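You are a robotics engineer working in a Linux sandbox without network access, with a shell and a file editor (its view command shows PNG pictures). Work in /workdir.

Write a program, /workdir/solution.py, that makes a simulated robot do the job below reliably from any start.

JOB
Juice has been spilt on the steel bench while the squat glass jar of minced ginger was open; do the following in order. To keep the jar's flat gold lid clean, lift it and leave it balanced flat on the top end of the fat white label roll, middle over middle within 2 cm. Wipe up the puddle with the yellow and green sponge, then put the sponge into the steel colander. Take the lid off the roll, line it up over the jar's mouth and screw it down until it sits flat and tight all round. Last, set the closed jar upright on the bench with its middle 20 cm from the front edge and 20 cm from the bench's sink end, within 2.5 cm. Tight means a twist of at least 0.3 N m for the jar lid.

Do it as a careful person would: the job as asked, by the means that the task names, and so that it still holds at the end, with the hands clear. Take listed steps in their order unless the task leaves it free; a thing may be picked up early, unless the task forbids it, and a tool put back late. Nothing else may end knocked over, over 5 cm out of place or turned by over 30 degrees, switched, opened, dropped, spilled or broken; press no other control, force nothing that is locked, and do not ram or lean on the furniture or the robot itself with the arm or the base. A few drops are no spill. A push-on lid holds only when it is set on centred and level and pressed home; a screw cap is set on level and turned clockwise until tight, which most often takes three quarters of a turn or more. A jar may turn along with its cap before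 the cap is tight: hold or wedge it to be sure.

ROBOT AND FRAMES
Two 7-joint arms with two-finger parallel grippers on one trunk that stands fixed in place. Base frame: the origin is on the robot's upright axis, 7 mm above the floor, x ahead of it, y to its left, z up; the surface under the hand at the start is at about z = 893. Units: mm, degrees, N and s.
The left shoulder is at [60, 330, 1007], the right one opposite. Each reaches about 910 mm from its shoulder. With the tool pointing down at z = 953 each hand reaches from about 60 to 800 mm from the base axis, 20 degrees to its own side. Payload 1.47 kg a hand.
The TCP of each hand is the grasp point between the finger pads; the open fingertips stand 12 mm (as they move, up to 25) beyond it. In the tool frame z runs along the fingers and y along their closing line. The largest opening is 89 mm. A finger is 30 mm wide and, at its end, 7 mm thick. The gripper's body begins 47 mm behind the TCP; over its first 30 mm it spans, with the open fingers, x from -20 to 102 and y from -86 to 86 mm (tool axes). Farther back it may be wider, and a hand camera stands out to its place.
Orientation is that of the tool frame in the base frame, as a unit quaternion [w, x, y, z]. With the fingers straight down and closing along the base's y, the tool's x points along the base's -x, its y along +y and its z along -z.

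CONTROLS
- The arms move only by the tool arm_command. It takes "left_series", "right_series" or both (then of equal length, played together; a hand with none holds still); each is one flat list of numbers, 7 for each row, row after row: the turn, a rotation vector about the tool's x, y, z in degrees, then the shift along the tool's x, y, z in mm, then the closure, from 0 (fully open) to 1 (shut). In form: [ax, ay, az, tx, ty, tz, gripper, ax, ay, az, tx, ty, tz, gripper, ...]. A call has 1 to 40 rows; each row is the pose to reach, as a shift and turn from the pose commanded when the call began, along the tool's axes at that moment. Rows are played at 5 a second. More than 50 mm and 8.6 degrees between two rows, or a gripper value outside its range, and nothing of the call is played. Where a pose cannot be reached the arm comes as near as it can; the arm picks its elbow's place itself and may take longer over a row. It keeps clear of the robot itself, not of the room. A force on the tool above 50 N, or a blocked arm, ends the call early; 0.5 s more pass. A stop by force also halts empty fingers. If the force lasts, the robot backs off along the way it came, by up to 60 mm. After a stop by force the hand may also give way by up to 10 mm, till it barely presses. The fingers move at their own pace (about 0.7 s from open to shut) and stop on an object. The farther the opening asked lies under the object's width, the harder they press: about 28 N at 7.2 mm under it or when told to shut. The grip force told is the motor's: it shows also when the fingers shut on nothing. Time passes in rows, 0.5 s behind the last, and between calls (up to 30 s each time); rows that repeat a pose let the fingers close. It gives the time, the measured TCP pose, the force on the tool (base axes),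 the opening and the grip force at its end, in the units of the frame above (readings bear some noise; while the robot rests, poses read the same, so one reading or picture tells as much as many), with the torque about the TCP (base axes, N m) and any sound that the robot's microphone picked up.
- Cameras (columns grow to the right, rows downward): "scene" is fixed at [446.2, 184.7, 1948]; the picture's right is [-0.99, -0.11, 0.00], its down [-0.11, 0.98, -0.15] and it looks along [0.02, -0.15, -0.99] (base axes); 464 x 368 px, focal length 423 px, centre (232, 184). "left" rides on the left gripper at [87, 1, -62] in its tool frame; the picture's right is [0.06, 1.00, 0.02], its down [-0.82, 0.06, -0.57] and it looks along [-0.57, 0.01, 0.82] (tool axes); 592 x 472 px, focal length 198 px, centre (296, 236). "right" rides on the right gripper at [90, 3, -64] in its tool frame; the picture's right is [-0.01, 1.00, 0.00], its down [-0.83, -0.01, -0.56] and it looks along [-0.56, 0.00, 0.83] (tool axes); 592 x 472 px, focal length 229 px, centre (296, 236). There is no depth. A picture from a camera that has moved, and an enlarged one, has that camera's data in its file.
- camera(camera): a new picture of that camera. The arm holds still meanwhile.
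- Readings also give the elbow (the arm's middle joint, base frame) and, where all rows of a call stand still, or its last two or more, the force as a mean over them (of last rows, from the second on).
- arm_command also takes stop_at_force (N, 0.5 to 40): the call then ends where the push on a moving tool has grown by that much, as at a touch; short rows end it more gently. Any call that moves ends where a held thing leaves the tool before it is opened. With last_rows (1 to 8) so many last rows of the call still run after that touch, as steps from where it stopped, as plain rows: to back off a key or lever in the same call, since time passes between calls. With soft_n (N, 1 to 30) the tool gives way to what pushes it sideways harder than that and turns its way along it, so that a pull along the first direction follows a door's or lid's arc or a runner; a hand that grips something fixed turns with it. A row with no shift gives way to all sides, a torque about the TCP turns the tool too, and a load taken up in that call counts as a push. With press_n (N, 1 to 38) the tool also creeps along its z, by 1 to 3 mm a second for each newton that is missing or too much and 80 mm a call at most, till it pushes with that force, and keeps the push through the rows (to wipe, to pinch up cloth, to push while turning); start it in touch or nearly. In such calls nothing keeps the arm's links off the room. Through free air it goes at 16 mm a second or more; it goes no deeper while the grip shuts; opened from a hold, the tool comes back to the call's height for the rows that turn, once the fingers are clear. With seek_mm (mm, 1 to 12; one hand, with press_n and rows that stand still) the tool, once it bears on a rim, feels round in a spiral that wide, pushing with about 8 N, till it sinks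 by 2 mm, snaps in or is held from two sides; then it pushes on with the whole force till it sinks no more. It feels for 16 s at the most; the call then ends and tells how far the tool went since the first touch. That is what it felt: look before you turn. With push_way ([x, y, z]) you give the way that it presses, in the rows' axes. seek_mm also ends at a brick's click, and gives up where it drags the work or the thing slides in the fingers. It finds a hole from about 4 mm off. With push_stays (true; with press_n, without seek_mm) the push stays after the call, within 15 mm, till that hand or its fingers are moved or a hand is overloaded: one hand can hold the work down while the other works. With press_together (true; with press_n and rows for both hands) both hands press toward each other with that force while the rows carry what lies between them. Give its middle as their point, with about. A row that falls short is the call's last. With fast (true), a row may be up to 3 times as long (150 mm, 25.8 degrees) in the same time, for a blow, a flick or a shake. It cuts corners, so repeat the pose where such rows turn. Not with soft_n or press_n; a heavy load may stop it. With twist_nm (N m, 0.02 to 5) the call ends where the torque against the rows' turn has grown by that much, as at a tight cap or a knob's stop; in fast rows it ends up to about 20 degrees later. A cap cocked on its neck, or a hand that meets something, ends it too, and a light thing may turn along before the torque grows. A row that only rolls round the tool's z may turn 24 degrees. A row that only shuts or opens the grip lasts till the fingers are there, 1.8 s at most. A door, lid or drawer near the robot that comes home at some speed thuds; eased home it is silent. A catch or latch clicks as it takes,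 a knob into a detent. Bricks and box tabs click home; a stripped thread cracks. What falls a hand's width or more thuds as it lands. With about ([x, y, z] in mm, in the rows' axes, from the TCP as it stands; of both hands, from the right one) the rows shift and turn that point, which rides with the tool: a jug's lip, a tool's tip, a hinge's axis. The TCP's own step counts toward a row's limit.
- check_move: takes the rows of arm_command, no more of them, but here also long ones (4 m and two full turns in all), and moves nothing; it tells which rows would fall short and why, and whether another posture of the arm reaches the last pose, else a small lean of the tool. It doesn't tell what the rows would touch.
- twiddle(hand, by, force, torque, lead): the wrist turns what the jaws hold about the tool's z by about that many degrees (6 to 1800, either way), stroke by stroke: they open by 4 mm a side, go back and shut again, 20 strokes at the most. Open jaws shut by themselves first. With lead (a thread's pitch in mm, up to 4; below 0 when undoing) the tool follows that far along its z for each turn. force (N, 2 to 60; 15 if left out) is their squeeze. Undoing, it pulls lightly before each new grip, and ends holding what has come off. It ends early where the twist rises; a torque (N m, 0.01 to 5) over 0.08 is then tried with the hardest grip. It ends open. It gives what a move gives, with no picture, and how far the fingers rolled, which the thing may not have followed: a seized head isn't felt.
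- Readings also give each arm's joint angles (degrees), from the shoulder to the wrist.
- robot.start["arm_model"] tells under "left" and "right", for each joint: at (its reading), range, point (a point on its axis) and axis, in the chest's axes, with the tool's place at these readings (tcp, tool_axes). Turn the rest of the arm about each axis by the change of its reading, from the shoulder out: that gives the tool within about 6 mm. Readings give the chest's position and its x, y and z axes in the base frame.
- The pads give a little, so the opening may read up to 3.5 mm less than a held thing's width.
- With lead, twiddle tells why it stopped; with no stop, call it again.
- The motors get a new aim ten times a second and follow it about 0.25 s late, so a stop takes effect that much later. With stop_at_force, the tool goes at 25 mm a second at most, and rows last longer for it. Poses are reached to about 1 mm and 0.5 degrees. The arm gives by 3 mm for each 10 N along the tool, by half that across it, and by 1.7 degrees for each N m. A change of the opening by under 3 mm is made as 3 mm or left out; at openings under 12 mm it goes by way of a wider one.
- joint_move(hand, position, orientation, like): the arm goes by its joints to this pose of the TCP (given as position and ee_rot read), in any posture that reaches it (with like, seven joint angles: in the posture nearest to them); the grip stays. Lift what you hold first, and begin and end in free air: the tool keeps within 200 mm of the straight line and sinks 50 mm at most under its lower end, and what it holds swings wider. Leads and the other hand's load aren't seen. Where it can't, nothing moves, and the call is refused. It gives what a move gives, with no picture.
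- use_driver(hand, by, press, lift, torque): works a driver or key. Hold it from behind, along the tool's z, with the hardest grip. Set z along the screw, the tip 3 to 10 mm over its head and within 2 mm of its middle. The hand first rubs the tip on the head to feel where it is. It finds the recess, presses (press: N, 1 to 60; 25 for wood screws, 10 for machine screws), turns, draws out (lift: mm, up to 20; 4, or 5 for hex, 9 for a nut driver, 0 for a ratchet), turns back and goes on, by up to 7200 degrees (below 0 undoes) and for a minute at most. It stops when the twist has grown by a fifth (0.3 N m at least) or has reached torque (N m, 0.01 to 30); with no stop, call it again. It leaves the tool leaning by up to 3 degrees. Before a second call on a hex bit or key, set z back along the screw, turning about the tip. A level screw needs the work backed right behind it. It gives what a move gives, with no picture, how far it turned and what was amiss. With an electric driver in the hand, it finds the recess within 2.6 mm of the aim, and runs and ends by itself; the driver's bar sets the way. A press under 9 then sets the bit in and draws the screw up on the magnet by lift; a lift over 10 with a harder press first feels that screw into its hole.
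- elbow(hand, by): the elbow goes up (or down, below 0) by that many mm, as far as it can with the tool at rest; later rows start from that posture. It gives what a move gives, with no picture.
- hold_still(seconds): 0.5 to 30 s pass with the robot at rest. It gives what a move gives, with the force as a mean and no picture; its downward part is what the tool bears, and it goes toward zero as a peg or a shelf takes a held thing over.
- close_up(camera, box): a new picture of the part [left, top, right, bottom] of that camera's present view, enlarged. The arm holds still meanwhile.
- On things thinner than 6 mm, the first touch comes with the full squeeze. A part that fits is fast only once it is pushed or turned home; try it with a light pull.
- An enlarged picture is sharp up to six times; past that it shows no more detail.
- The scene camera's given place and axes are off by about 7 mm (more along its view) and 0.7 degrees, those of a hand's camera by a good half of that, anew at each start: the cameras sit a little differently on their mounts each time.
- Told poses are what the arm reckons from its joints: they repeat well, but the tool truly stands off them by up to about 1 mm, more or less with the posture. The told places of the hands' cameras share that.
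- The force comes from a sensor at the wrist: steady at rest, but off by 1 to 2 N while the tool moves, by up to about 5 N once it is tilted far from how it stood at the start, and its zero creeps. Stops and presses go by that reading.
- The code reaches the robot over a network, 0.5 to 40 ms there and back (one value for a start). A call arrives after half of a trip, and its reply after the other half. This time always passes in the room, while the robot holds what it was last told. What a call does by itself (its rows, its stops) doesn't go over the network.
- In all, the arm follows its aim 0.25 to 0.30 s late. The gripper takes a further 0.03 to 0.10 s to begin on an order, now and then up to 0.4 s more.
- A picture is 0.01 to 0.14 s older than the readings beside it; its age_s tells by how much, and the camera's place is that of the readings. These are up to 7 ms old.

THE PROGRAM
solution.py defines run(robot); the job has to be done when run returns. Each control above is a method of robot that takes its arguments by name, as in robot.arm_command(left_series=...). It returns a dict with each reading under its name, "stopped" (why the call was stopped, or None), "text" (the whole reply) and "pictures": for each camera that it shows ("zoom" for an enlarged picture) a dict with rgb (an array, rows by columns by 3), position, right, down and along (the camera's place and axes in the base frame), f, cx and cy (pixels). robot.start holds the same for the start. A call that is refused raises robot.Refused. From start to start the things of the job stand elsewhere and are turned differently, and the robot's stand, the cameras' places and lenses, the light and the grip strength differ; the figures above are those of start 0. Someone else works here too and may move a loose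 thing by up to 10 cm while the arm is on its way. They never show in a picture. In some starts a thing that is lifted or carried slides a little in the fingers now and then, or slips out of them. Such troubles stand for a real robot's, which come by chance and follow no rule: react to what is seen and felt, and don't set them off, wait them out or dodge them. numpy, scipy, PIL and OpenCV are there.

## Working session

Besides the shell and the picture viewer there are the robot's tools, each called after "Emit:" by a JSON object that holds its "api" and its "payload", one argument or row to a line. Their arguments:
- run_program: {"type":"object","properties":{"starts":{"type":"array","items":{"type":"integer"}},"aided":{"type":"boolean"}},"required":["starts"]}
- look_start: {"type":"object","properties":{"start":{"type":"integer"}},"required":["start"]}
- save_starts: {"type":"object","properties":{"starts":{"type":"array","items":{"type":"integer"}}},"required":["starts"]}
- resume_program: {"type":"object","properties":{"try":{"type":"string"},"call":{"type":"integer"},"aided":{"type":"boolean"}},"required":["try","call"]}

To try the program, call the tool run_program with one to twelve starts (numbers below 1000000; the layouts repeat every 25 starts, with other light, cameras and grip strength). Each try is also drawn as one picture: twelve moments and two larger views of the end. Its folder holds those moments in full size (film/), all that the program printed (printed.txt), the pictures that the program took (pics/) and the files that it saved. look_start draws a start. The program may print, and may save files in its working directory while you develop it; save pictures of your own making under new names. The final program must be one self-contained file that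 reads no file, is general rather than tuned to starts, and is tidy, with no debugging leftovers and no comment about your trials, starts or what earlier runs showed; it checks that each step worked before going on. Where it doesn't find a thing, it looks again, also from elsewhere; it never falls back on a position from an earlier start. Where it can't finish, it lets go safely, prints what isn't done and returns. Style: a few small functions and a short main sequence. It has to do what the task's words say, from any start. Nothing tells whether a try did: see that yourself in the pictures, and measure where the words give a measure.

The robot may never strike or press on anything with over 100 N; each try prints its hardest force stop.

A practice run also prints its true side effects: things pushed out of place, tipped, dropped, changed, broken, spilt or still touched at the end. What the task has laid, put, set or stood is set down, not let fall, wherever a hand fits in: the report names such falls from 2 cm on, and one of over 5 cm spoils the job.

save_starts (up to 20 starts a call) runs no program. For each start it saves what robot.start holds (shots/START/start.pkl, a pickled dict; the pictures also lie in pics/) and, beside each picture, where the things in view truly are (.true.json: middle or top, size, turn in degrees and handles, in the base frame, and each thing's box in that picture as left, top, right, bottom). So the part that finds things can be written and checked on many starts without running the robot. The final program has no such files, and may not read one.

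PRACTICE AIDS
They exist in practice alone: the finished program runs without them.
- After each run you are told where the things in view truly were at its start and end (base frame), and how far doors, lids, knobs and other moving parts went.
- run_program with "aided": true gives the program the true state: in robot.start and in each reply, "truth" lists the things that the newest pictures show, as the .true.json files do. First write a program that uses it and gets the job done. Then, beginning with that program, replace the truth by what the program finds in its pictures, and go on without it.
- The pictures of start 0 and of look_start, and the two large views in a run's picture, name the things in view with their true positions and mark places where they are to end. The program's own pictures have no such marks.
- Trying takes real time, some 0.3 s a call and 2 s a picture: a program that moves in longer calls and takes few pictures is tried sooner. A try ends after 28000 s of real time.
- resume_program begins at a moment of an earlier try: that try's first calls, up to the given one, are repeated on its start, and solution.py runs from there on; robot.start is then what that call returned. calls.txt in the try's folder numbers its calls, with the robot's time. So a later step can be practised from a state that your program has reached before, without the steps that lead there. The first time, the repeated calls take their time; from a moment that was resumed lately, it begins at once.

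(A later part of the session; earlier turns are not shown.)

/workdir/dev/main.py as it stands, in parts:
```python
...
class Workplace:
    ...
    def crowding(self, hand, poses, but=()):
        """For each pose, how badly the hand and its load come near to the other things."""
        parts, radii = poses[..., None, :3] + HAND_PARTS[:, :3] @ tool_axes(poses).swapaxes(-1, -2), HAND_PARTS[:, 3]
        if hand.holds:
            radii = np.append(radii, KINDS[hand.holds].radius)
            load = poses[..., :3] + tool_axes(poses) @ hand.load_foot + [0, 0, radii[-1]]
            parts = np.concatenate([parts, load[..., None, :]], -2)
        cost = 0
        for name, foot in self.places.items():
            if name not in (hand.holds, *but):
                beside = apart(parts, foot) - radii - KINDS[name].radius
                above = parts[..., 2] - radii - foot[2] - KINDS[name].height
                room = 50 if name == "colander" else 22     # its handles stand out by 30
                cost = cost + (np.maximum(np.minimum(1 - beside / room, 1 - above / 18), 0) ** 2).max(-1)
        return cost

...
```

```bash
            for bulge in (0, -70, 70, -140, 140):
                middle = shifted((up + over) / 2, bulge * sideways)
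                if bulge == 0 or 300 < middle[0] < 600:
                    corners = [start, up, middle, over, goal]
                    length = np.linalg.norm(np.diff(corners, axis=0)[:, :3] * [1, 1, 2], axis=1).sum()
                    crowding = self.crowding(hand, hand.within_reach(in_steps(corners, 12)), but).sum()
                    ways.append((length + 1500 * crowding, corners))
        way = hand.within_reach(in_steps(min(ways, key=lambda way: way[0])[1], 22 if hand.holds else 34))
        require(not hand.follow(way), "the hand was stopped on its way")

    def park(self, hand):
        post = np.array([270, 430 * hand.sign, 300])
        if np.linalg.norm(hand.pose[:3] - post) > 10:
            self.travel(hand, np.array([*post, hand.outward(post) + 180 - 130 * hand.sign, 0]))

    def make_room(self, hand):
        self.park(self.left if hand is self.right else self.right)

    def free_spots(self, name):
        """Places for a thing between the two arms, well inside the bench, each with how tight it is."""
        spots = at_height(GRID[::10, ::10].reshape(-1, 2), 0)
        offset = spots - self.puddle
        spots = spots[(offset[:, 0] > -70) & (spots[:, 0] > 290) & (spots[:, 0] < 480) & (abs(spots[:, 1]) < 170)]
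        others = [(foot, KINDS[other].radius) for other, foot in self.places.items() if other != name]
        room = np.min([apart(spots, foot) - radius for foot, radius in others + [(self.puddle, 40)]], 0)
        return spots, np.maximum(KINDS[name].radius + 45 - room, 0)

    # --- taking and leaving

    def take(self, hand, name, pose, lift):
        """Grips a thing that has just been measured, turned as in the pose, and lifts it."""
        pose = grasp_pose(name, self.places[name], *pose[3:])
        hand.grip(KINDS[name].width + 18 if name == "lid" else 89)
        hand.ease(raised(pose, KINDS[name].height + 8))
        hand.ease(pose)
        hand.grip(36 if name == "sponge" else 0)
        hand.holds, hand.level = name, pose[4]
        hand.load_foot = (self.places[name] - hand.pose[:3]) @ hand.axes * [1, 0, 1]
        require(self.still_held(hand), f"the fingers missed the {name}")
        hand.go(raised(pose, lift), pace=5)

    def still_held(self, hand):
        if hand.holds == "sponge":
            middle = hand.pose[:3] + hand.axes @ (hand.load_foot - [0, 0, 20])
            around = np.mgrid[-12:13:4, -12:13:4, 0:1].reshape(3, -1).T
            _, red, yellow = np.median(hand.look().sample(middle + around[None])[0], 0)
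            return red < -0.15 or yellow - red > 0.35
        return hand.width > 50

    def let_go(self, hand):
        name, hand.holds = hand.holds, None
        self.note(name, at_height(hand.pose[:3] + hand.axes @ hand.load_foot, self.places[name][2]))
        hand.grip(max(hand.width, KINDS[name].width) + 14)
        hand.go(hand.within_reach(raised(hand.pose, KINDS[name].height + 15)), pace=10)

    def set_down(self, hand, pose, but=()):
        self.travel(hand, raised(pose, 22), but)
        require(hand.feel(raised(pose, -12)) and hand.pose[2] < pose[2] + 16, f"the {hand.holds} doesn't stand")
        self.places[hand.holds][2] = 0
        self.let_go(hand)

    def resting_poses(self, hand, foot, yaws=None):
        yaws = hand.yaws(foot) if yaws is None else [hand.unwound(foot, yaw) for yaw in yaws]
        return [pose_for(foot, hand.load_foot, yaw, hand.level) for yaw in yaws]

    def recover(self):
        """Notes what has slipped from a hand, and takes empty hands up and out of the way."""
        for hand in self.hands:
            hand.play(np.zeros((3, 6)))
            if hand.holds and not self.still_held(hand):
                self.note(hand.holds, at_height(hand.pose, self.places[hand.holds][2]))
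                hand.holds = None
            if not hand.holds:
                hand.grip(89)
                hand.follow(hand.within_reach(in_steps([hand.pose, raised(hand.pose, max(150 - hand.pose[2], 0))], 15)))


GOOD_FIT = {"lid": 0.68, "jar": 0.8, "roll": 0.8, "sponge": 0.55, "colander": 0.5}


# ------------------------------------------------------------------------------------ the lid

def calibrate(work, hand):
    """Learns the bench's height and the hand camera's error, by touching the lid and seeing it from all round."""
    if hand.calibrated:
        return
    yaw = hand.outward(work.places["lid"]) + 180 - 135 * hand.sign
    foot, _ = work.inspect(hand, "lid", [0, 0, 0, yaw, 0])
    on_top = pose_for(foot + [0, 0, LID_H], [0, 0, SHUT_TIPS], yaw)
    hand.grip(0)
    hand.ease(raised(on_top, 22))
    require(hand.feel(raised(on_top, -22)), "the lid can't be felt")
    felt = hand.pose[2] - SHUT_TIPS - LID_H
    hand.closure = 0.0
    rows, misses = [np.diag([0.06] * 3 + [60] * 3 + [0, 0])], [np.zeros(8)]
    for distance, turn in ((170, 0), (78, 150), (78, 75), (78, 0)):
        work.travel(hand, pose_for(at_height(foot, felt + LID_H), [0, 0, distance], yaw + hand.sign * turn), ["lid"])
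        view = hand.look()
        seen, _, fit = hand.measure(view, "lid", foot, (20, 20, 8, 0, 0, 0))
        require(fit > GOOD_FIT["lid"], "the lid has moved")
        ray = seen - view.eye
        trust = np.eye(3) - 0.7 * np.outer(ray, ray) / (ray @ ray)
        rows.append(trust @ np.hstack([hand.axes, np.cross(hand.axes.T, ray).T, -np.eye(3, 2)]))
        misses.append(trust @ ([0, 0, felt] - seen))
    rows, misses = np.vstack(rows), np.hstack(misses)
    answer = np.linalg.lstsq(rows, misses, rcond=None)[0]
    require(abs(rows @ answer - misses)[8:].max() < 1.2, "the views of the lid don't agree")
    hand.camera_error, hand.calibrated = answer[:6], True
    hand.bench, hand.pose = hand.bench + felt, raised(hand.pose, -felt)
    work.note("lid", at_height(answer[6:], 0))


def take_lid(work, hands, leans):
    but = ["lid", work.under_lid]
    foot = work.places["lid"]
    hand, pose = work.choose(hands, lambda hand: [grasp_pose("lid", foot, yaw, lean)
                                                  for yaw in hand.yaws(foot) for lean in leans], but)
    seen, turn = work.inspect(hand, "lid", pose)
    if np.linalg.norm(turn) > 4:
        yaws = [hand.unwound(seen, bearing(turn) + side + off) for side in (-90, 90) for off in (-10, 0, 10)]
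        _, pose = work.choose([hand], lambda hand: [grasp_pose("lid", seen, yaw, pose[4]) for yaw in yaws], but)
        work.places["lid"], _ = work.inspect(hand, "lid", pose)
    try:
        work.take(hand, "lid", pose, 25)
    finally:
        if hand.holds and hand.width > 50:
            work.under_lid, work.places["lid"][2] = None, 0
    return hand


def measure_held_lid(hand):
    """Sees how the lid lies in the fingers now; returns its foot."""
    foot = hand.pose[:3] + hand.axes @ hand.load_foot
    foot, turn, fit = hand.measure(hand.look(), "lid", foot, (9, 9, 9, 14, 14, 0))
    require(fit > GOOD_FIT["lid"], "the lid isn't seen in the fingers")
    hand.load_foot = (foot - hand.pose[:3]) @ hand.axes
    hand.level = hand.pose[4] + turn @ hand.axes[:, 1]
    return foot


def fit_lid(work, hand, post):
    """Fits the held lid over the roll or the jar: hooks one side over, draws it snug, and levels it."""
    height, drop = POSTS[post]
    _, pose = work.choose([hand], lambda hand: work.resting_poses(hand, at_height(work.places[post], height - drop)), [post])
    work.inspect(hand, post, pose)
    measure_held_lid(hand)
    top, tilt = at_height(work.places[post], height), 4 + drop

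    def lid_at(back, up, tilt):
        return pose_for(top - back * heading(pose[3]) + [0, 0, up], hand.load_foot, pose[3], hand.level + tilt)

    try:
        hand.go(lid_at(4.5, 30, tilt), pace=20)
        hand.ease(lid_at(4.5, 10, tilt))
        hand.feel(lid_at(4.5, 0.5, tilt), 2)
        hand.feel(lid_at(-1.5, 0.7, tilt), 6)
        hand.feel(lid_at(-1.5, 3 - drop, 0), 3)
        landed = hand.feel(lid_at(0, -drop - 4, 0), 2.5)
        foot = measure_held_lid(hand)
        require(landed and abs(foot[2] - height + drop) < 2.5 and apart(foot, top) < 5, f"the lid didn't go over the {post}")
    except Trouble:
        hand.go(hand.within_reach(raised(hand.pose, 30)), pace=5)
        raise
    work.under_lid, work.places["lid"][2] = post, height - drop
    work.let_go(hand)
    foot, turn = work.inspect(hand, "lid", pose)
    require(np.linalg.norm(turn) < 4 and abs(foot[2] - height + drop) < 3.5, f"the lid doesn't lie flat on the {post}")


# ---------------------------------------------------------------------------------- the sponge

SPONGE_LEAN = -20.0                                 # keeps the camera above the colander's rim


def sponge_grasps(work, hand, along, leans, skews=(0,)):
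    foot = work.places["sponge"]
    return [grasp_pose("sponge", foot, hand.unwound(foot, along + end + skew), lean)
            for end in (0, 180) for lean in leans for skew in skews]


def take_sponge(work, hand, leans, fussy=False):
    """Takes the sponge across its width. A fussy hand declines an awkward grasp."""
    foot = work.places["sponge"]
    along = work.inspect(hand, "sponge", [0, 0, 0, hand.outward(foot) + 180 - 130 * hand.sign, 10])[1][2]
    cost, pose = work.best(hand, sponge_grasps(work, hand, along, leans), ["sponge"])
    if cost > 60:
        if fussy:
            return
        _, pose = work.choose([hand], lambda hand: sponge_grasps(work, hand, along, leans, (-20, 0, 20)), ["sponge"])
    turn = work.inspect(hand, "sponge", pose)[1]
    require(abs((turn[2] - along + 90) % 180 - 90) < 10, "the sponge has been turned")
    work.take(hand, "sponge", pose, 25)


def fetch_sponge(work):
    """Gets the sponge into the hand on the colander's side; the other hand brings it over if need be."""
    hand, helper = sorted(work.hands, key=lambda hand: apart(hand.shoulder, work.places["colander"]))
    if not hand.holds and not helper.holds and apart(hand.shoulder, work.places["sponge"]) < 680:
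        take_sponge(work, hand, [SPONGE_LEAN], fussy=apart(helper.shoulder, work.places["sponge"]) < 680)
    if not hand.holds:
        if not helper.holds:
            take_sponge(work, helper, range(-30, 31, 10))
        spots, tight = work.free_spots("sponge")
        foot = spots[np.argmin(tight + 0.03 * apart(spots, helper.pose))]
        yaws = hand.outward(foot) + np.array([-60, -30, 0, 30, 60, 120, 150, 180, 210, 240])
        work.set_down(*work.choose([helper], lambda hand: work.resting_poses(hand, foot, yaws)))
        take_sponge(work, hand, [SPONGE_LEAN])
    return hand


def find_puddle(work):
    for forward, lean in ((0, 10), (-60, 20), (100, 0)):
        wet = np.mean([share(work.juice(view), 0, 24) for view in work.overview(forward, lean)], 0)
        wet *= ramp(GRID[..., 0], 800, 500)
        if wet.max() > 0.3:
            return at_height(GRID[np.unravel_index(ndimage.gaussian_filter(wet, 5).argmax(), wet.shape)], 0)
    raise LostSight("can't find the puddle")


def wet_cells(work, hand):
    """The cells round the puddle's place that show juice from either of two sides."""
    wet = False
    for yaw in (25, -15):
        work.travel(hand, pose_for(work.puddle, [70, 0, 200], hand.unwound(work.puddle, yaw * hand.sign), 32))
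        wet = wet | ndimage.binary_opening(work.juice(hand.look()) > 0.5)
    return at_height(GRID[wet & (apart(GRID, work.puddle) < 85)], 0)


def strokes(hand, cells, yaw):
    """Poses that rub the sponge to and fro along the closing line, lane by lane, over all these cells."""
    frame = np.array([heading(yaw), heading(yaw + 90)])
    (near, first), (far, last) = (cells @ frame.T).min(0), (cells @ frame.T).max(0)
    spare, sweep = max(far - near - 50, 0) / 2, max((last - first) / 2, 25)
    lanes = (near + far) / 2 + np.linspace(-spare, spare, int(np.ceil(spare / 25)) + 1)
    return np.array([pose_for(np.array([lane, (first + last) / 2 + end * sweep]) @ frame, hand.load_foot, yaw, hand.level)
                     for lane in lanes for end in (-1, 1, -1, 1, -1)])


def rub(work, hand, cells):
    def cost(poses):
        return work.crowding(hand, poses).max() + hand.overreach(poses).max() + 0.0002 * abs(poses[0, 3] - hand.pose[3])

    poses = min((strokes(hand, cells, yaw) for yaw in hand.yaws(work.puddle)[1:-1]), key=cost)
    work.travel(hand, raised(poses[0], 25))
    require(hand.feel(raised(poses[0], -10)), "the sponge doesn't meet the bench")
    hand.go(*raised(poses, hand.pose[2] - poses[0, 2] - 3), pace=12)
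    hand.go(raised(hand.pose, 30), pace=10)


# ------------------------------------------------------------------------------------- the jar

HOLD_HEIGHT = 38.0                                  # the jar's foot while both hands hold it
HOLD_YAW = 80.0


def holding_pose(work, foot, back=0.0):
    """The left hand, nearly level, round the body of the lifted jar."""
    return pose_for(at_height(foot, HOLD_HEIGHT + 10), [0, 0, 10 + back], work.left.unwound(foot, HOLD_YAW), -80)


def closing_spot(work):
    """A place for the jar where one hand can turn right round above it and the other come from the side."""
    spots, cost = work.free_spots("jar")
    spots, cost = spots[spots[:, 1] < 70], cost[spots[:, 1] < 70]
    for i, foot in enumerate(spots):
        poses = [holding_pose(work, foot, back) for back in (0, 35, 70)]
        poses += [grasp_pose("lid", at_height(foot, SHUT_LID), yaw) for yaw in range(0, 360, 30)]
        cost[i] += 100 * work.crowding(work.left, np.array(poses), ["jar"]).max() + 0.05 * apart(foot, (340, 20))
    return spots[cost.argmin()]


def grip_lid_on_jar(work, foot, yaw):
    hand = work.right
    pose = grasp_pose("lid", foot, yaw)
    hand.ease(raised(pose, 2))
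    hand.ease(pose)
    hand.grip(0)
    require(abs(hand.width - KINDS["lid"].width) < 3, "the fingers missed the lid")


def run_lid_down(work):
    """Spins the lid down its thread, with the jar pressed on the bench, till it drags."""
    hand = work.right
    for _ in range(3):
        yaw = hand.outward(work.places["lid"]) + 335
        foot, _ = work.inspect(hand, "lid", [0, 0, 0, yaw, 0])
        if foot[2] < SHUT_LID + 0.7:
            return
        hand.grip(74)
        grip_lid_on_jar(work, foot, yaw)
        free = hand.torque[2]
        hand.feel(raised(hand.pose, -6), 4)
        hand.play([(0, 0, 0, 0, 0, 3.5)])
        dragged = hand.twist(305, 12, twist_nm=0.3) or abs(hand.torque[2] - free) > 0.11
        hand.grip(74)
        hand.go(raised(hand.pose, 25))
        if dragged:
            return


def lift_jar(work, height):
    """Lifts the closed jar by its lid."""
    hand = work.right
    yaw = hand.unwound(work.places["lid"], HOLD_YAW + 35)
    foot, _ = work.inspect(hand, "lid", [0, 0, 0, yaw, 0])
    hand.grip(74)
    empty = hand.force[2]
    grip_lid_on_jar(work, foot, yaw)
    hand.holds, hand.level = "jar", 0.0
    hand.load_foot = (at_height(foot, 0) - hand.pose[:3]) @ hand.axes * [1, 0, 1]
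    hand.go(raised(hand.pose, height), pace=8)
    if empty - hand.force[2] < 1.0:
        hand.holds, hand.load_foot = "lid", hand.load_foot - [0, 0, foot[2]]
        work.under_lid, work.places["lid"][2] = None, 0
        raise Trouble("the lid's thread hasn't caught")


def wrench(hand):
    """One short stroke on the lid; tells whether it reached the full twist."""
    free = hand.torque[2]
    if hand.twist(28, 3, twist_nm=0.4):
        for _ in range(8):
            hand.twist(1.5, 3)
            if abs(hand.torque[2] - free) > TIGHT:
                return True
    return False


def tighten(work):
    """The left hand holds the lifted jar while the right one turns the lid, till two grips in a row find it tight."""
    left, right = work.hands
    start = right.pose
    foot = start[:3] + right.axes @ right.load_foot
    work.travel(left, raised(holding_pose(work, foot, 90), 80), ["jar", "lid"])
    try:
        left.ease(holding_pose(work, foot, 60))
        left.ease(holding_pose(work, foot))
        left.grip(0)
        require(abs(left.width - KINDS["jar"].width) < 4, "the fingers missed the jar")
        tight = 0
        for _ in range(20):
            tight = tight + 1 if wrench(right) else 0
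            right.grip(72)
            right.go(start)
            lid, _, fit = right.measure(right.look(), "lid", at_height(foot, HOLD_HEIGHT + SHUT_LID), (9, 9, 9, 10, 10, 0))
            require(fit > GOOD_FIT["lid"], "the jar has slipped")
            grip_lid_on_jar(work, lid, start[3])
            if tight == 2:
                return
        raise Trouble("the lid doesn't get tight")
    finally:
        left.grip(89)
        left.go(holding_pose(work, foot, 60), raised(holding_pose(work, foot, 90), 80), pace=20)
        work.park(left)


# ------------------------------------------------------------------------------------- the job

def get_bearings(work):
    work.puddle = find_puddle(work)
    for hand in sorted(work.hands, key=lambda hand: -apart(hand.shoulder, work.places["roll"])):
        calibrate(work, hand)


def rest_lid_on_roll(work):
    hand = next((hand for hand in work.hands if hand.holds), None)
    if not hand:
        seat = at_height(work.places["roll"], POSTS["roll"][0])
        hand, pose = work.choose(work.hands, lambda hand: [grasp_pose("lid", seat, yaw, lean) for yaw in hand.yaws(seat)
                                                           for lean in (0, 10, 20, 30)], ["roll", "lid"])
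        take_lid(work, [hand], [pose[4]])
    fit_lid(work, hand, "roll")


def wipe_puddle(work):
    hand = fetch_sponge(work)
    for _ in range(4):
        cells = wet_cells(work, hand)
        require(work.still_held(hand), "the sponge has slipped out")
        if len(cells) < 5:
            return
        rub(work, hand, cells)
    raise Trouble("juice is left on the bench")


def put_sponge_away(work):
    hand = fetch_sponge(work)
    _, pose = work.choose([hand], lambda hand: work.resting_poses(
        hand, work.places["colander"] + [0, 0, 22], hand.outward(work.places["colander"]) + np.array([165, 180])), ["colander"])
    work.inspect(hand, "colander", pose)
    pose = pose_for(work.places["colander"] + [0, 0, 22], hand.load_foot, *pose[3:])
    hand.go(raised(pose, 90), pace=20)
    hand.ease(raised(pose, 25))
    require(hand.feel(raised(pose, -20), 2.5), "the sponge doesn't meet the colander's floor")
    work.let_go(hand)
    hand.go(hand.within_reach(raised(pose, 130)), pace=20)
    work.put_away.add("sponge")
    del work.places["sponge"]


def find_goal(work):
    hand, views = work.right, []
    work.make_room(hand)
    for post, yaw in (((330, -150, 280), -20), ((400, -180, 260), -145), ((330, -260, 300), -40), ((380, -300, 260), -170)):
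        work.travel(hand, np.array([*post, hand.unwound(post, yaw), 0]))
        views.append(hand.look())
        if len(views) >= 2:
            corner, back, score = find_corner(views)
            if score > 0.5 - 0.05 * len(views):
                work.goal = corner + GOAL[0] * heading(back) + GOAL[1] * heading(back + 90)
                return
    raise Trouble("can't make out the bench's corner")


def bring_jar_near(work):
    foot, spot = work.places["jar"], closing_spot(work)
    hand = next((hand for hand in work.hands if hand.holds), None)
    if not hand:
        if apart(foot, spot) < 20:
            return
        hand, pose = work.choose(work.hands, lambda hand: [grasp_pose("jar", foot, yaw, lean) for yaw in hand.yaws(foot)
                                                           for lean in (0, 20)], ["jar"])
        work.inspect(hand, "jar", pose)
        work.take(hand, "jar", pose, 18)
    work.set_down(*work.choose([hand], lambda hand: work.resting_poses(hand, spot)))


def close_jar(work):
    if work.under_lid != "jar":
        hand = next((hand for hand in work.hands if hand.holds), None) or take_lid(work, work.hands, (0, 10, 20, 30))
        fit_lid(work, hand, "jar")
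    if not work.right.holds:
        run_lid_down(work)
        lift_jar(work, HOLD_HEIGHT)
    tighten(work)


def place_jar(work):
    hand = work.right
    if not hand.holds:
        lift_jar(work, 20)
    _, pose = work.choose([hand], lambda hand: work.resting_poses(hand, work.goal, hand.pose[3] + np.arange(-60, 61, 20)), ["lid"])
    work.set_down(hand, pose, ["lid"])
    work.note("lid", at_height(work.places["jar"], SHUT_LID))
    foot, turn = work.inspect(hand, "lid", pose)
    require(apart(foot, work.goal) < 8, "the jar stands off its place")
    require(np.linalg.norm(turn) < 3 and foot[2] < SHUT_LID + 2, "the lid doesn't sit flat on the jar")


STEPS = [(get_bearings, "finding the things"),
         (rest_lid_on_roll, "resting the lid on the roll"),
         (wipe_puddle, "wiping up the puddle"),
         (put_sponge_away, "putting the sponge into the colander"),
         (find_goal, "finding the jar's place"),
         (bring_jar_near, "bringing the jar between the hands"),
         (close_jar, "screwing the lid on tight"),
         (place_jar, "setting the jar in its place")]


def attempt(work, step):
    """Tries a step till it works. Returns None then, or else what went wrong last."""
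    trouble = None
    for _ in range(8):
        try:
            if trouble:
                work.recover()
            if isinstance(trouble, LostSight) or not any(hand.holds for hand in work.hands):
                work.survey()
            return step(work)
        except (Trouble, work.robot.Refused) as error:
            trouble = error
    return trouble


def run(robot):
    work = Workplace(robot)
    for done, (step, _) in enumerate(STEPS):
        trouble = attempt(work, step)
        if trouble:
            print(f"Stopped, as {trouble}. Not done: " + "; ".join(what for _, what in STEPS[done:]))
            break
    for hand in work.hands:
        work.park(hand)
EOF
cat > dev/wrap.py <<'EOF'


# ======== development wrapper
import builtins, pickle, traceback, inspect as _insp
np.set_printoptions(precision=1, suppress=True, linewidth=250)
_S = dict(n=0, clock=0, truth={}, bench=0, troubles=[])
def log(*a):
    with open('log.txt', 'a') as f: builtins.print(f"{_S['n']:3d} {_S['clock']:5.0f}", ' '.join(' '.join(str(x) for x in a).split()), file=f)
class Proxy:
    def __init__(s, r): s._r = r; s.start = r.start; s.Refused = r.Refused
    def __getattr__(s, k):
        f = getattr(s._r, k)
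        def g(**kw):
            try: r = f(**kw)
            except s.Refused as e: log('REFUSED', e); _S['troubles'].append('REFUSED'); raise
            _S['n'] += 1; _S['clock'] = r.get('clock', _S['clock']); _S['last'] = r
            if k == 'camera' and r.get('truth'): _S['truth'].update({t['name']: t for t in r['truth']})
            return r
        return g
_N = {'lid': 'jar lid', 'jar': 'ginger jar', 'roll': 'full label roll', 'sponge': 'sponge', 'colander': 'colander'}
def _true(name, foot):
    t = _S['truth'].get(_N[name])
    if not t or 'packing bench' not in _S['truth']: return ''
    z = t['foot_top_z'][0] if 'foot_top_z' in t else t['top_z'] - 31.5
    return f"err {foot - [*t['centre'][:2], z - _S['truth']['packing bench']['top'][2]]} tilt {t.get('tilt')} yaw {t.get('yaw')}"
def _where(): return '/'.join(f.function for f in _insp.stack(0)[2:8][::-1] if f.function not in ('follow', 'attempt', 'run', '_play', 'w', '<module>', 'main', '_run'))[-34:]
_p0 = Hand.play
def _play(s, rows, **o):
    try: return _p0(s, rows, **o)
    finally:
        r = _S.get('last') or {'text': '', 'stopped': None}
        extra = [l[:110] for l in r['text'].split('\n') if l.strip() and not l.strip().startswith(('left', 'right', 'chest', 'clock', 'stopped', 'truth'))]
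        log(' ', s.side[0], _where(), s.pose, 'F', s.force, f'Tz {s.torque[2]:.2f} w {s.width}', (r.get('stopped') or '')[:70], extra or '')
Hand.play = _play
_m0 = Hand.measure
def _measure(s, view, name, foot, slack):
    f, t, fit = _m0(s, view, name, foot, slack); log('SEE', s.side[0], name, f, t, f'{fit:.2f}', _true(name, f)); return f, t, fit
Hand.measure = _measure
_s0 = spot
def spot(views, name, h, odds):
    f, sc = _s0(views, name, h, odds); log('  spot', len(views), name, f, f'{sc:.2f}', _true(name, f)); return f, sc
_t0 = Trouble.__init__
def _ti(s, *a): Exception.__init__(s, *a); log('TROUBLE', *a, _where()); _S['troubles'].append(f"{_S['n']}:{a[0]}")
Trouble.__init__ = _ti
def _wrapf(name, show):
    f = globals()[name]
    def w(*a, **k):
        r = f(*a, **k); log(name.upper(), show(r, *a)); return r
    globals()[name] = w
_wrapf('find_puddle', lambda r, *a: r)
_wrapf('wet_cells', lambda r, *a: (len(r), r.min(0), r.max(0)) if len(r) else 0)
_wrapf('find_corner', lambda r, *a: (r[0], r[1], round(r[2], 2)))
_wrapf('calibrate', lambda r, w, h: (h.camera_error[:3], np.degrees(h.camera_error[3:]), round(h.bench, 1)))
_a0 = attempt
def attempt(work, step):
    log('STEP', step.__name__); return _a0(work, step)
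_run = run
def run(robot):
    if robot.start.get('truth'): _S['truth'].update({t['name']: t for t in robot.start['truth']})
    try: _run(Proxy(robot))
    except Exception: log('CRASH', traceback.format_exc()[-700:]); raise
    finally: builtins.print('troubles', _S['troubles'][:12])
EOF
cat > dev/mk.sh <<'EOF'
#!/bin/bash
cd /workdir; cat dev/main.py dev/wrap.py > solution.py; python3 -m py_compile solution.py
EOF
cat > dev/lg.sh <<'EOF'
#!/bin/bash
# lg.sh START [from to] : summary, or all lines of calls from..to
d=$(ls -d /workdir/runs/*_start$1 | tail -1)
if [ -z "$2" ]; then grep -E "STEP|TROUBLE|CRASH|REFUSED|WET|FIND|CALIB" $d/log.txt | cut -c1-200
else awk -v a=$2 -v b=$3 '$1>=a && $1<=b' $d/log.txt | sed 's/the force on the tool changed by as much as was asked.*/force/; s/stopped in row//; s/\.0\([] ]\)/\1/g; s/\. / /g; s/  */ /g' | cut -c1-${4:-190}; fi
EOF
chmod +x dev/*.sh; dev/mk.sh
```

```text
(no output)
```

Emit:
{"api": "run_program", "payload": {
  "starts": [11,16],
  "aided": true
}}

```text
start 11: the program crashed; ended at 0 s after 0 calls; force stops 0; side effects: sponge was laid on the spill, not wiped over it; picture: runs/017_start11/film.png
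truly, at the start (base frame, mm): jar lid middle [325.0, 75.0, 902.0], turned -39.0 degrees; full label roll middle [483.0, -4.0, 927.0], turned -106.0 degrees; sponge middle [653.0, -41.0, 912.0]; colander middle [647.0, 354.0, 959.0], turned -102.0 degrees; ginger jar middle [511.0, 138.0, 920.0], turned 5.0 degrees; packing bench top [576.0, 582.0, 896.0], turned -86.0 degrees
truly, at the end (base frame, mm): jar lid middle [325.0, 75.0, 902.0], turned -39.0 degrees; full label roll middle [483.0, -4.0, 927.0], turned -106.0 degrees; sponge middle [653.0, -41.0, 912.0]; colander middle [647.0, 354.0, 959.0], turned -102.0 degrees; ginger jar middle [511.0, 138.0, 920.0], turned 5.0 degrees; packing bench top [576.0, 582.0, 896.0], turned -86.0 degrees
troubles []
Traceback (most recent call last):
  File "solution.py", line 1037, in run
    try: _run(Proxy(robot))
         ~~~~^^^^^^^^^^^^^^
  File "solution.py", line 972, in run
    trouble = attempt(work, step)
  File "solution.py", line 1033, in attempt
    log('STEP', step.__name__); return _a0(work, step)
                                       ~~~^^^^^^^^^^^^
  File "solution.py", line 962, in attempt
    work.survey()
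    ~~~~~~~~~~~^^
  File "solution.py", line 408, in survey
    views = self.overview(forward, lean)
  File "solution.py", line 399, in overview
    self.travel(hand, np.array([*post, hand.outward(post) + 180 - 148 * hand.sign, lean]))
    ~~~~~~~~~~~^^^^^^^^^^^^^^^^^^^^^^^^^^^^^^^^^^^^^^^^^^^^^^^^^^^^^^^^^^^^^^^^^^^^^^^^^^^
  File "solution.py", line 500, in travel
    crowding = self.crowding(hand, hand.within_reach(in_steps(corners, 12)), but).sum()
               ^^^^^^^^^^^^^^^^^^^^^^^^^^^^^^^^^^^^^^^^^^^^^^^^^^^^^^^^^^^^^^^^^^^^^^
AttributeError: 'int' object has no attribute 'sum'

start 16: the program crashed; ended at 0 s after 0 calls; force stops 0; side effects: sponge was laid on the spill, not wiped over it; picture: runs/017_start16/film.png
truly, at the start (base frame, mm): jar lid middle [354.0, 22.0, 906.0], turned -60.0 degrees; full label roll middle [773.0, -77.0, 932.0], turned 124.0 degrees; sponge middle [521.0, 6.0, 917.0]; colander middle [672.0, 307.0, 963.0], turned -104.0 degrees; ginger jar middle [349.0, 198.0, 925.0], turned 24.0 degrees; packing bench top [596.0, 522.0, 901.0], turned -86.0 degrees
truly, at the end (base frame, mm): jar lid middle [354.0, 22.0, 906.0], turned -60.0 degrees; full label roll middle [773.0, -77.0, 932.0], turned 124.0 degrees; sponge middle [521.0, 6.0, 917.0]; colander middle [672.0, 307.0, 963.0], turned -104.0 degrees; ginger jar middle [349.0, 198.0, 925.0], turned 24.0 degrees; packing bench top [596.0, 522.0, 901.0], turned -86.0 degrees
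troubles []
Traceback (most recent call last):
  File "solution.py", line 1037, in run
    try: _run(Proxy(robot))
         ~~~~^^^^^^^^^^^^^^
  File "solution.py", line 972, in run
    trouble = attempt(work, step)
  File "solution.py", line 1033, in attempt
    log('STEP', step.__name__); return _a0(work, step)
                                       ~~~^^^^^^^^^^^^
  File "solution.py", line 962, in attempt
    work.survey()
    ~~~~~~~~~~~^^
  File "solution.py", line 408, in survey
    views = self.overview(forward, lean)
  File "solution.py", line 399, in overview
    self.travel(hand, np.array([*post, hand.outward(post) + 180 - 148 * hand.sign, lean]))
    ~~~~~~~~~~~^^^^^^^^^^^^^^^^^^^^^^^^^^^^^^^^^^^^^^^^^^^^^^^^^^^^^^^^^^^^^^^^^^^^^^^^^^^
  File "solution.py", line 500, in travel
    crowding = self.crowding(hand, hand.within_reach(in_steps(corners, 12)), but).sum()
               ^^^^^^^^^^^^^^^^^^^^^^^^^^^^^^^^^^^^^^^^^^^^^^^^^^^^^^^^^^^^^^^^^^^^^^
AttributeError: 'int' object has no attribute 'sum'
```

```bash
cd /workdir && sed -i 's/^        cost = 0$/        cost = np.zeros(poses.shape[:-1])/' dev/main.py && sed -i "s/except Exception: log('CRASH', traceback.format_exc()\[-700:\]); raise/except Exception: log('CRASH'); builtins.print(traceback.format_exc()[-600:])/" dev/wrap.py && dev/mk.sh
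```

```text
(no output)
```

Emit:
{"api": "run_program", "payload": {
  "starts": [11,16],
  "aided": true
}}

```text
start 11: the program ran to its end; ended at 346 s after 244 calls; force stops 0; side effects: none; picture: runs/018_start11/film.png
truly, at the start (base frame, mm): jar lid middle [325.0, 75.0, 902.0], turned -39.0 degrees; full label roll middle [483.0, -4.0, 927.0], turned -106.0 degrees; sponge middle [653.0, -41.0, 912.0]; colander middle [647.0, 354.0, 959.0], turned -102.0 degrees; ginger jar middle [511.0, 138.0, 920.0], turned 5.0 degrees; packing bench top [576.0, 582.0, 896.0], turned -86.0 degrees
truly, at the end (base frame, mm): jar lid middle [483.0, -3.0, 956.0], turned -44.0 degrees; full label roll middle [483.0, -3.0, 927.0], turned -105.0 degrees; sponge middle [470.0, -129.0, 912.0]; colander middle [647.0, 354.0, 959.0], turned -102.0 degrees; ginger jar middle [511.0, 138.0, 920.0], turned 5.0 degrees; packing bench top [576.0, 582.0, 896.0], turned -86.0 degrees; returned clamshell lid middle [560.0, 602.0, 966.0], turned to -0.0 degrees (shut 0.0, open 150.0); strawberry middle [553.0, 554.0, 915.0], turned 13.0 degrees; mouldy strawberry middle [535.0, 584.0, 913.0], turned -170.0 degrees; returned clamshell middle [560.0, 602.0, 922.0], turned -76.0 degrees; strawberry middle [591.0, 557.0, 916.0], turned -164.0 degrees
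truly, parts that move: returned clamshell lid turns from 0 (shut) to 150 (open) degrees: -0 at the start, -0 to -0 on the way, -0 at the end; spray bottle trigger turns from 0 (shut) to 20 (open) degrees: -0 at the start, -0 to -0 on the way, -0 at the end
Stopped, as the sponge has moved. Not done: wiping up the puddle; putting the sponge into the colander; finding the jar's place; bringing the jar between the hands; screwing the lid on tight; setting the jar in its place
troubles ["110:the sponge isn't where it was seen", "129:the sponge isn't where it was seen", "148:the sponge isn't where it was seen", "168:the sponge isn't where it was seen", "188:the sponge isn't where it was seen", "208:the sponge isn't where it was seen", "227:the sponge isn't where it was seen", '243:the sponge has moved']

start 16: the program ran to its end; ended at 830 s after 524 calls; force stops 0; side effects: none; picture: runs/018_start16/film.png
truly, at the start (base frame, mm): jar lid middle [354.0, 22.0, 906.0], turned -60.0 degrees; full label roll middle [773.0, -77.0, 932.0], turned 124.0 degrees; sponge middle [521.0, 6.0, 917.0]; colander middle [672.0, 307.0, 963.0], turned -104.0 degrees; ginger jar middle [349.0, 198.0, 925.0], turned 24.0 degrees; packing bench top [596.0, 522.0, 901.0], turned -86.0 degrees
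truly, at the end (base frame, mm): jar lid middle [414.0, -109.0, 947.0], turned 70.0 degrees; full label roll middle [772.0, -77.0, 932.0], turned 124.0 degrees; sponge middle [670.0, 307.0, 939.0]; colander middle [672.0, 307.0, 963.0], turned -104.0 degrees; ginger jar middle [414.0, -109.0, 925.0], turned 33.0 degrees; packing bench top [596.0, 522.0, 901.0], turned -86.0 degrees; returned clamshell lid middle [582.0, 559.0, 970.0], turned to -0.0 degrees (shut 0.0, open 150.0); strawberry middle [558.0, 516.0, 920.0], turned -8.0 degrees; mouldy strawberry middle [552.0, 549.0, 918.0], turned 169.0 degrees; strawberry middle [595.0, 505.0, 919.0], turned 175.0 degrees; returned clamshell middle [582.0, 559.0, 927.0], turned -96.0 degrees; strawberry middle [570.0, 612.0, 920.0], turned -6.0 degrees
truly, parts that move: returned clamshell lid turns from 0 (shut) to 150 (open) degrees: -0 at the start, -0 to -0 on the way, -0 at the end; spray bottle trigger turns from 0 (shut) to 20 (open) degrees: -0 at the start, -0 to -0 on the way, -0 at the end; soap dispenser pump slides from 0 (shut) to 14 (open) mm: -0 at the start, -0 to -0 on the way, -0 at the end
Stopped, as the lid doesn't sit flat on the jar. Not done: setting the jar in its place
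troubles ["183:the lid doesn't lie flat on the jar", "334:the lid doesn't sit flat on the jar", "361:the lid doesn't sit flat on the jar", "388:the lid doesn't sit flat on the jar", "415:the lid doesn't sit flat on the jar", "442:the lid doesn't sit flat on the jar", "469:the lid doesn't sit flat on the jar", "496:the lid doesn't sit flat on the jar", "523:the lid doesn't sit flat on the jar"]
```

```bash
cd /workdir; dev/lg.sh 16 | head -24; dev/lg.sh 16 55 84 150;  dev/lg.sh 16 168 250 150| grep -v "spot\|travel"
```

```text
  0     0 STEP get_bearings
 10     8 FIND_PUDDLE [380. -84. 0.]
 29    37 CALIBRATE (array([-0.3, 2.5, 0.2]), array([-0.2, 0. , -0. ]), np.float64(900.8))
 48    67 CALIBRATE (array([ 4.1, 2.5, -9.4]), array([ 0.1, -0.2, -0. ]), np.float64(900.9))
 48    67 STEP rest_lid_on_roll
 80   110 STEP wipe_puddle
103   143 WET_CELLS (1330, array([ 344., -120., 0.]), array([414., -34., 0.]))
113   172 WET_CELLS 0
114   172 STEP put_sponge_away
123   192 STEP find_goal
133   210 FIND_CORNER (array([ 230.2, -324.9, 0. ]), np.float64(4.5), np.float32(0.74))
133   210 STEP bring_jar_near
151   245 STEP close_jar
183   287 TROUBLE the lid doesn't lie flat on the jar close_jar/fit_lid/require
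327   487 STEP place_jar
334   499 TROUBLE the lid doesn't sit flat on the jar place_jar/require
361   546 TROUBLE the lid doesn't sit flat on the jar place_jar/require
388   593 TROUBLE the lid doesn't sit flat on the jar place_jar/require
415   639 TROUBLE the lid doesn't sit flat on the jar place_jar/require
442   686 TROUBLE the lid doesn't sit flat on the jar place_jar/require
469   733 TROUBLE the lid doesn't sit flat on the jar place_jar/require
496   779 TROUBLE the lid doesn't sit flat on the jar place_jar/require
523   826 TROUBLE the lid doesn't sit flat on the jar place_jar/require
 55 80 r id_on_roll/take_lid/inspect/travel [316.3 23.8 92.7 349.6 29.4] F [-0.1 0.2 0.4] Tz -0.01 w 88.9
 57 80 SEE r lid [354.9 15 -0.3] [0 0 0.] 1.09 err [-0.1 0 -0.3] tilt 0 yaw -60.0
 58 81 r est_lid_on_roll/take_lid/take/grip [316.3 23.6 92.7 349.6 29.4] F [0.1 0.3 0.5] Tz -0.02 w 74.2
 59 84 r _lid_on_roll/take_lid/take/ease/go [348.9 15.7 47.3 349.5 30.1] F [-0.2 0.4 0.6] Tz -0.02 w 74.2
 60 86 r _lid_on_roll/take_lid/take/ease/go [349.6 16.9 27.7 349.5 30.2] F [-0.1 0.1 0.8] Tz 0.00 w 74.2
 61 87 r est_lid_on_roll/take_lid/take/grip [349.6 16.9 27.9 349.5 30.2] F [-0.3 0.1 0.5] Tz 0.00 w 56.5
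 62 89 r rest_lid_on_roll/take_lid/take/go [349.3 15.9 53 349.6 30.1] F [-0.1 0.1 0.3] Tz -0.01 w 56.5
 63 94 r lid_on_roll/fit_lid/inspect/travel [721 -81.1 166.7 348.6 30 ] F [0 0.1 0.5] Tz -0.01 w 56.5
 65 94 SEE r roll [771.9 -77 0 ] [0 0 0.] 1.30 err [-1.1 0 0 ] tilt 0 yaw 124.0
 67 94 SEE r lid [727 -82.3 138.8] [-0.1 -0.4 0 ] 0.98 err [ 1 -0.3 -0.2] tilt 0 yaw -60.0
 68 96 r rest_lid_on_roll/fit_lid/go [755.6 -73.1 118.2 348.8 41.8] F [-0.5 0.1 0.5] Tz 0.00 w 56.5
 69 98 r rest_lid_on_roll/fit_lid/ease/go [755.4 -73.7 97.9 348.3 41.9] F [-0.3 0.4 0.6] Tz -0.03 w 56.5
 70 100 r rest_lid_on_roll/fit_lid/feel [756.4 -73.9 88.9 348.7 42.2] F [-0.2 0.2 0.8] Tz -0.01 w 56.5
 71 101 r rest_lid_on_roll/fit_lid/feel [761.8 -74.5 88.6 348.8 41.9] F [-0.2 0.4 0.3] Tz -0.04 w 56.5
 72 103 r rest_lid_on_roll/fit_lid/feel [767.2 -76 84.5 348.8 29.4] F [-0.1 0.1 0.6] Tz -0.01 w 56.5
 73 105 r rest_lid_on_roll/fit_lid/feel [767.1 -76 82.1 348.8 29.6] F [-0.7 -0.1 1.7] Tz -0.02 w 56.5 5 (right hand): the force on the tool changed by
 75 105 SEE r lid [772.9 -77.3 54.2] [-0.5 -0.2 0 ] 1.00 err [ 0.9 -0.3 0.2] tilt 1 yaw -60.0
 76 106 r st_lid_on_roll/fit_lid/let_go/grip [767.1 -76 82 348.8 29.6] F [-0.2 0.2 0.6] Tz -0.01 w 70.6
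 77 108 r rest_lid_on_roll/fit_lid/let_go/go [766.9 -76.5 108.2 348.3 29.7] F [ 0.2 -0.6 0.5] Tz 0.01 w 70.6
 78 110 r lid_on_roll/fit_lid/inspect/travel [736.2 -69.3 146.3 348.7 29.7] F [-0.2 0.1 0.4] Tz 0.00 w 70.6
 80 110 SEE r lid [771.7 -76.7 54.1] [-0.2 0.4 0 ] 1.08 err [-0.3 0.3 0.1] tilt 0 yaw -60.0
 80 110 STEP wipe_puddle
 81 115 r survey/overview/travel [ 339.6 -191 288.6 354.6 10.1] F [0.4 0 0.2] Tz 0.00 w 70.6
 83 118 l survey/overview/travel [339.6 188.8 289.5 5.5 10.1] F [ 0 -0.2 0 ] Tz 0.00 w 88.9
168 273 SEE r jar [329.3 29.6 -0.1] [0 0 0.] 1.14 err [-0.7 -0.4 -0.1] tilt 0 yaw 12.0
170 273 SEE r lid [285.6 24.9 112 ] [-0.2 -0.6 0 ] 0.99 err [ 1.6 -0.1 0 ] tilt 0 yaw -41.0
171 275 r close_jar/fit_lid/go [313.7 27.6 105 368.2 38.6] F [ 0 -0.4 0.1] Tz 0.04 w 56.5
172 277 r close_jar/fit_lid/ease/go [312.9 27.2 85.9 368.2 38.7] F [ 0.2 -0.3 0.4] Tz 0.03 w 56.5
173 279 r close_jar/fit_lid/feel [313.7 27.9 76.1 368.1 38.5] F [ 0.1 -0.3 0.4] Tz 0.03 w 56.5
174 280 r close_jar/fit_lid/feel [319.8 28.9 77 368.2 38.7] F [ 0.1 -0.5 0.1] Tz 0.04 w 56.5
175 282 r close_jar/fit_lid/feel [324.1 28.6 74.1 368 29.3] F [ 0.2 -0.9 0.4] Tz 0.03 w 56.5
176 283 r close_jar/fit_lid/feel [322.9 28.7 72.5 368.1 29.4] F [ 0.1 -0.1 0.3] Tz 0.04 w 56.5 4 (right hand): the force on the tool changed by as muc
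178 283 SEE r lid [328.9 30.2 43.6] [-0.1 0.3 0 ] 0.94 err [0.9 0.2 0.6] tilt 0 yaw -41.0
179 285 r close_jar/fit_lid/let_go/grip [323 28.7 72.5 368 29.4] F [ 0.1 -0.3 0.3] Tz 0.02 w 70.6
180 286 r close_jar/fit_lid/let_go/go [322.6 29.2 98.5 368 29.5] F [ 0.3 -0.5 0 ] Tz 0.03 w 70.6
183 287 SEE r lid [324.1 29.1 43.1] [ 0.5 -10.1 0 ] 0.94 err [-3.9 -0.9 0.1] tilt 0 yaw -41.0
183 287 TROUBLE the lid doesn't lie flat on the jar close_jar/fit_lid/require
184 289 l recover [269.7 428.9 300 75.5 0.1] F [0.2 0 0.1] Tz 0.00 w 79.9
185 290 l recover/grip [269.7 428.9 300 75.5 0.1] F [0.2 0 0.1] Tz 0.00 w 88.9
186 291 l recover [269.7 428.9 300 75.5 0.1] F [0.1 0 0 ] Tz -0.01 w 88.9
187 292 r recover [291.2 24.7 136.1 368 30 ] F [ 0.2 -0.1 0.4] Tz 0.01 w 70.6
188 293 r recover/grip [291.2 24.7 136.1 368 30 ] F [ 0.4 -0.2 0.4] Tz 0.01 w 88.9
189 294 r recover [291.2 24.4 149.8 368.2 29.9] F [0.4 0 0.3] Tz 0.00 w 88.9
198 306 SEE r lid [326.5 29.4 45.2] [ 10.9 -15.7 0 ] 1.08 err [-1.5 -0.6 2.2] tilt 0 yaw -41.0
199 307 r close_jar/run_lid_down/grip [330.9 33.3 144 388.5 0.1] F [ 0.1 -0.1 0.2] Tz -0.01 w 74.2
200 311 r n_lid_down/grip_lid_on_jar/ease/go [326.5 28.6 70.2 389 -0.1] F [ 0.1 -0.2 0.4] Tz -0.01 w 74.2
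201 311 r n_lid_down/grip_lid_on_jar/ease/go [326.7 30.3 69.3 388.6 -0.1] F [ 0.3 -0.1 0.2] Tz -0.01 w 74.2
202 313 r /run_lid_down/grip_lid_on_jar/grip [326.5 30.3 69.2 388.6 -0.1] F [ 0.3 -0.3 0.3] Tz -0.01 w 56.5
203 314 r close_jar/run_lid_down/feel [326.8 30.5 69.2 388.6 -0.1] F [ 0.5 -0.4 0.5] Tz -0.01 w 56.5 4 (right hand): the force on the tool changed by 
204 315 r close_jar/run_lid_down [327.1 30.9 69.1 388.6 0.1] F [-0.4 -1.3 5.3] Tz -0.01 w 56.5
205 321 r close_jar/run_lid_down/twist [327.3 30.1 68.6 83.8 0.1] F [ 0.6 -1.2 4.8] Tz 0.03 w 56.5
206 322 r close_jar/run_lid_down/grip [327.2 29.9 68.6 83.7 0.1] F [ 0.3 -0.3 0.1] Tz -0.01 w 73.4
207 323 r close_jar/run_lid_down/go [327 30.4 90.6 83.7 0.1] F [0.1 0.1 0.1] Tz -0.01 w 73.4
211 333 SEE r lid [326.8 31.1 43.6] [ 8 -16.1 0 ] 1.15 err [-1.2 0.1 0.6] tilt 0 yaw 14.0
212 334 r close_jar/run_lid_down/grip [335.1 34 143.9 388.1 -0.4] F [ 0.1 -0.2 0.3] Tz -0.01 w 73.4
213 338 r n_lid_down/grip_lid_on_jar/ease/go [326.9 31.3 68.5 388.6 0.1] F [-0.1 -0.3 0.1] Tz 0.00 w 73.4
214 339 r n_lid_down/grip_lid_on_jar/ease/go [327.2 31.3 67.3 388.6 0.1] F [ 0.2 -0.1 0.2] Tz 0.00 w 73.4
215 340 r /run_lid_down/grip_lid_on_jar/grip [327.2 31.3 67.4 388.1 0.1] F [ 0.1 -0.4 0.5] Tz 0.01 w 56.9
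216 342 r close_jar/run_lid_down/feel [327.2 31.3 67.4 388.2 0.2] F [ 0.4 -0.2 0.4] Tz -0.01 w 56.9 3 (right hand): the force on the tool changed by a
217 343 r close_jar/run_lid_down [327.4 31.5 67.4 388.2 0.2] F [-0.7 -1.3 5.3] Tz -0.03 w 56.9
218 348 r close_jar/run_lid_down/twist [327.6 31 67 83.7 0.2] F [-0.2 -1.3 5.4] Tz 0.02 w 56.9
219 350 r close_jar/run_lid_down/grip [327.6 30.9 67 83.5 0 ] F [ 0.2 -0.3 0.2] Tz -0.01 w 73.4
220 351 r close_jar/run_lid_down/go [327.4 30.5 88.4 83.5 0.3] F [0.3 0.1 0 ] Tz -0.01 w 73.4
224 361 SEE r lid [326.6 31.1 43.4] [ 7.8 -14.3 0 ] 1.13 err [-1.4 0.1 0.4] tilt 0 yaw 69.0
225 362 r close_jar/run_lid_down/grip [334.1 34.9 143.9 388.4 -0.1] F [ 0.5 -0.3 0.2] Tz -0.01 w 73.4
226 365 r n_lid_down/grip_lid_on_jar/ease/go [326.7 31.6 69.4 388.4 0.1] F [ 0.5 -0.2 0.5] Tz -0.01 w 73.4
227 366 r n_lid_down/grip_lid_on_jar/ease/go [326.5 31.6 65.9 388.8 -0.1] F [0.4 0 0.8] Tz 0.00 w 73.4
228 368 r /run_lid_down/grip_lid_on_jar/grip [326.7 30.6 65.7 389 -0.1] F [ 0.4 -0.3 0.6] Tz 0.00 w 56.9
229 369 r close_jar/run_lid_down/feel [326.9 30.6 65.9 389 0.1] F [0.7 0.1 0.9] Tz 0.00 w 56.9 4 (right hand): the force on the tool changed by as muc
230 370 r close_jar/run_lid_down [327 30.9 65.8 388.8 0 ] F [-0.6 -1.3 5.8] Tz -0.04 w 56.9
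231 376 r close_jar/run_lid_down/twist [326.8 32.2 65.5 83.8 0.2] F [0.3 0.5 4.7] Tz 0.03 w 56.9
232 377 r close_jar/run_lid_down/grip [326.7 32 65.5 83.8 0.2] F [ 0.3 -0.4 0.3] Tz -0.01 w 74.2
233 378 r close_jar/run_lid_down/go [326.7 30.9 87.8 83.8 -0 ] F [ 0.1 -0.4 0.2] Tz -0.02 w 74.2
236 380 SEE r lid [327.4 31.8 43.9] [15.2 8.6 0 ] 1.17 err [ 0.4 -1.2 1.9] tilt 0 yaw 124.0
237 382 r close_jar/lift_jar/grip [323.1 38.5 144.1 114.7 0.3] F [ 0.3 -0.2 0.3] Tz -0.01 w 74.2
238 385 r r/lift_jar/grip_lid_on_jar/ease/go [327.8 31.4 69 115.3 -0.3] F [ 0.3 -0.4 0.6] Tz 0.00 w 74.2
239 386 r r/lift_jar/grip_lid_on_jar/ease/go [327.6 32.3 67 114.7 0.3] F [ 0.2 -0.3 0.6] Tz -0.01 w 74.2
240 388 r _jar/lift_jar/grip_lid_on_jar/grip [327.6 32.2 67.1 114.7 0.3] F [ 0.3 -0.3 0.4] Tz -0.01 w 56.9
241 389 r close_jar/lift_jar/go [327.1 31.7 105.4 114.8 0.2] F [ 0.2 -0.4 -1.9] Tz -0.01 w 56.9
243 397 l close_jar/tighten/ease/go [338.2 99.3 60 79.8 -80.2] F [ 0 -0.2 0.2] Tz -0.04 w 88.9
244 400 l close_jar/tighten/ease/go [329.6 41.1 50.4 79.9 -80.3] F [ 0 -0.1 0.1] Tz -0.05 w 88.9
245 402 l close_jar/tighten/grip [328.7 41.3 49.8 80.2 -79.9] F [-0.3 0.2 0.2] Tz -0.13 w 65.5
246 404 r close_jar/tighten/wrench/twist [327 31.8 105 86.8 0.1] F [ 0.1 -0.2 -2.5] Tz 0.05 w 56.9
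247 405 r close_jar/tighten/grip [327 31.9 105 86.8 0.1] F [ 0.5 -0.2 0.2] Tz -0.01 w 71.6
248 407 r close_jar/tighten/go [327.7 31.6 105.7 114.8 0.5] F [ 0.3 -0.5 0.2] Tz -0.01 w 71.6
250 407 SEE r lid [327.2 32.8 80.1] [-1.7 0.2 0 ] 1.04 err [ 0.2 -0.2 1.1] tilt 1 yaw 96.0
```

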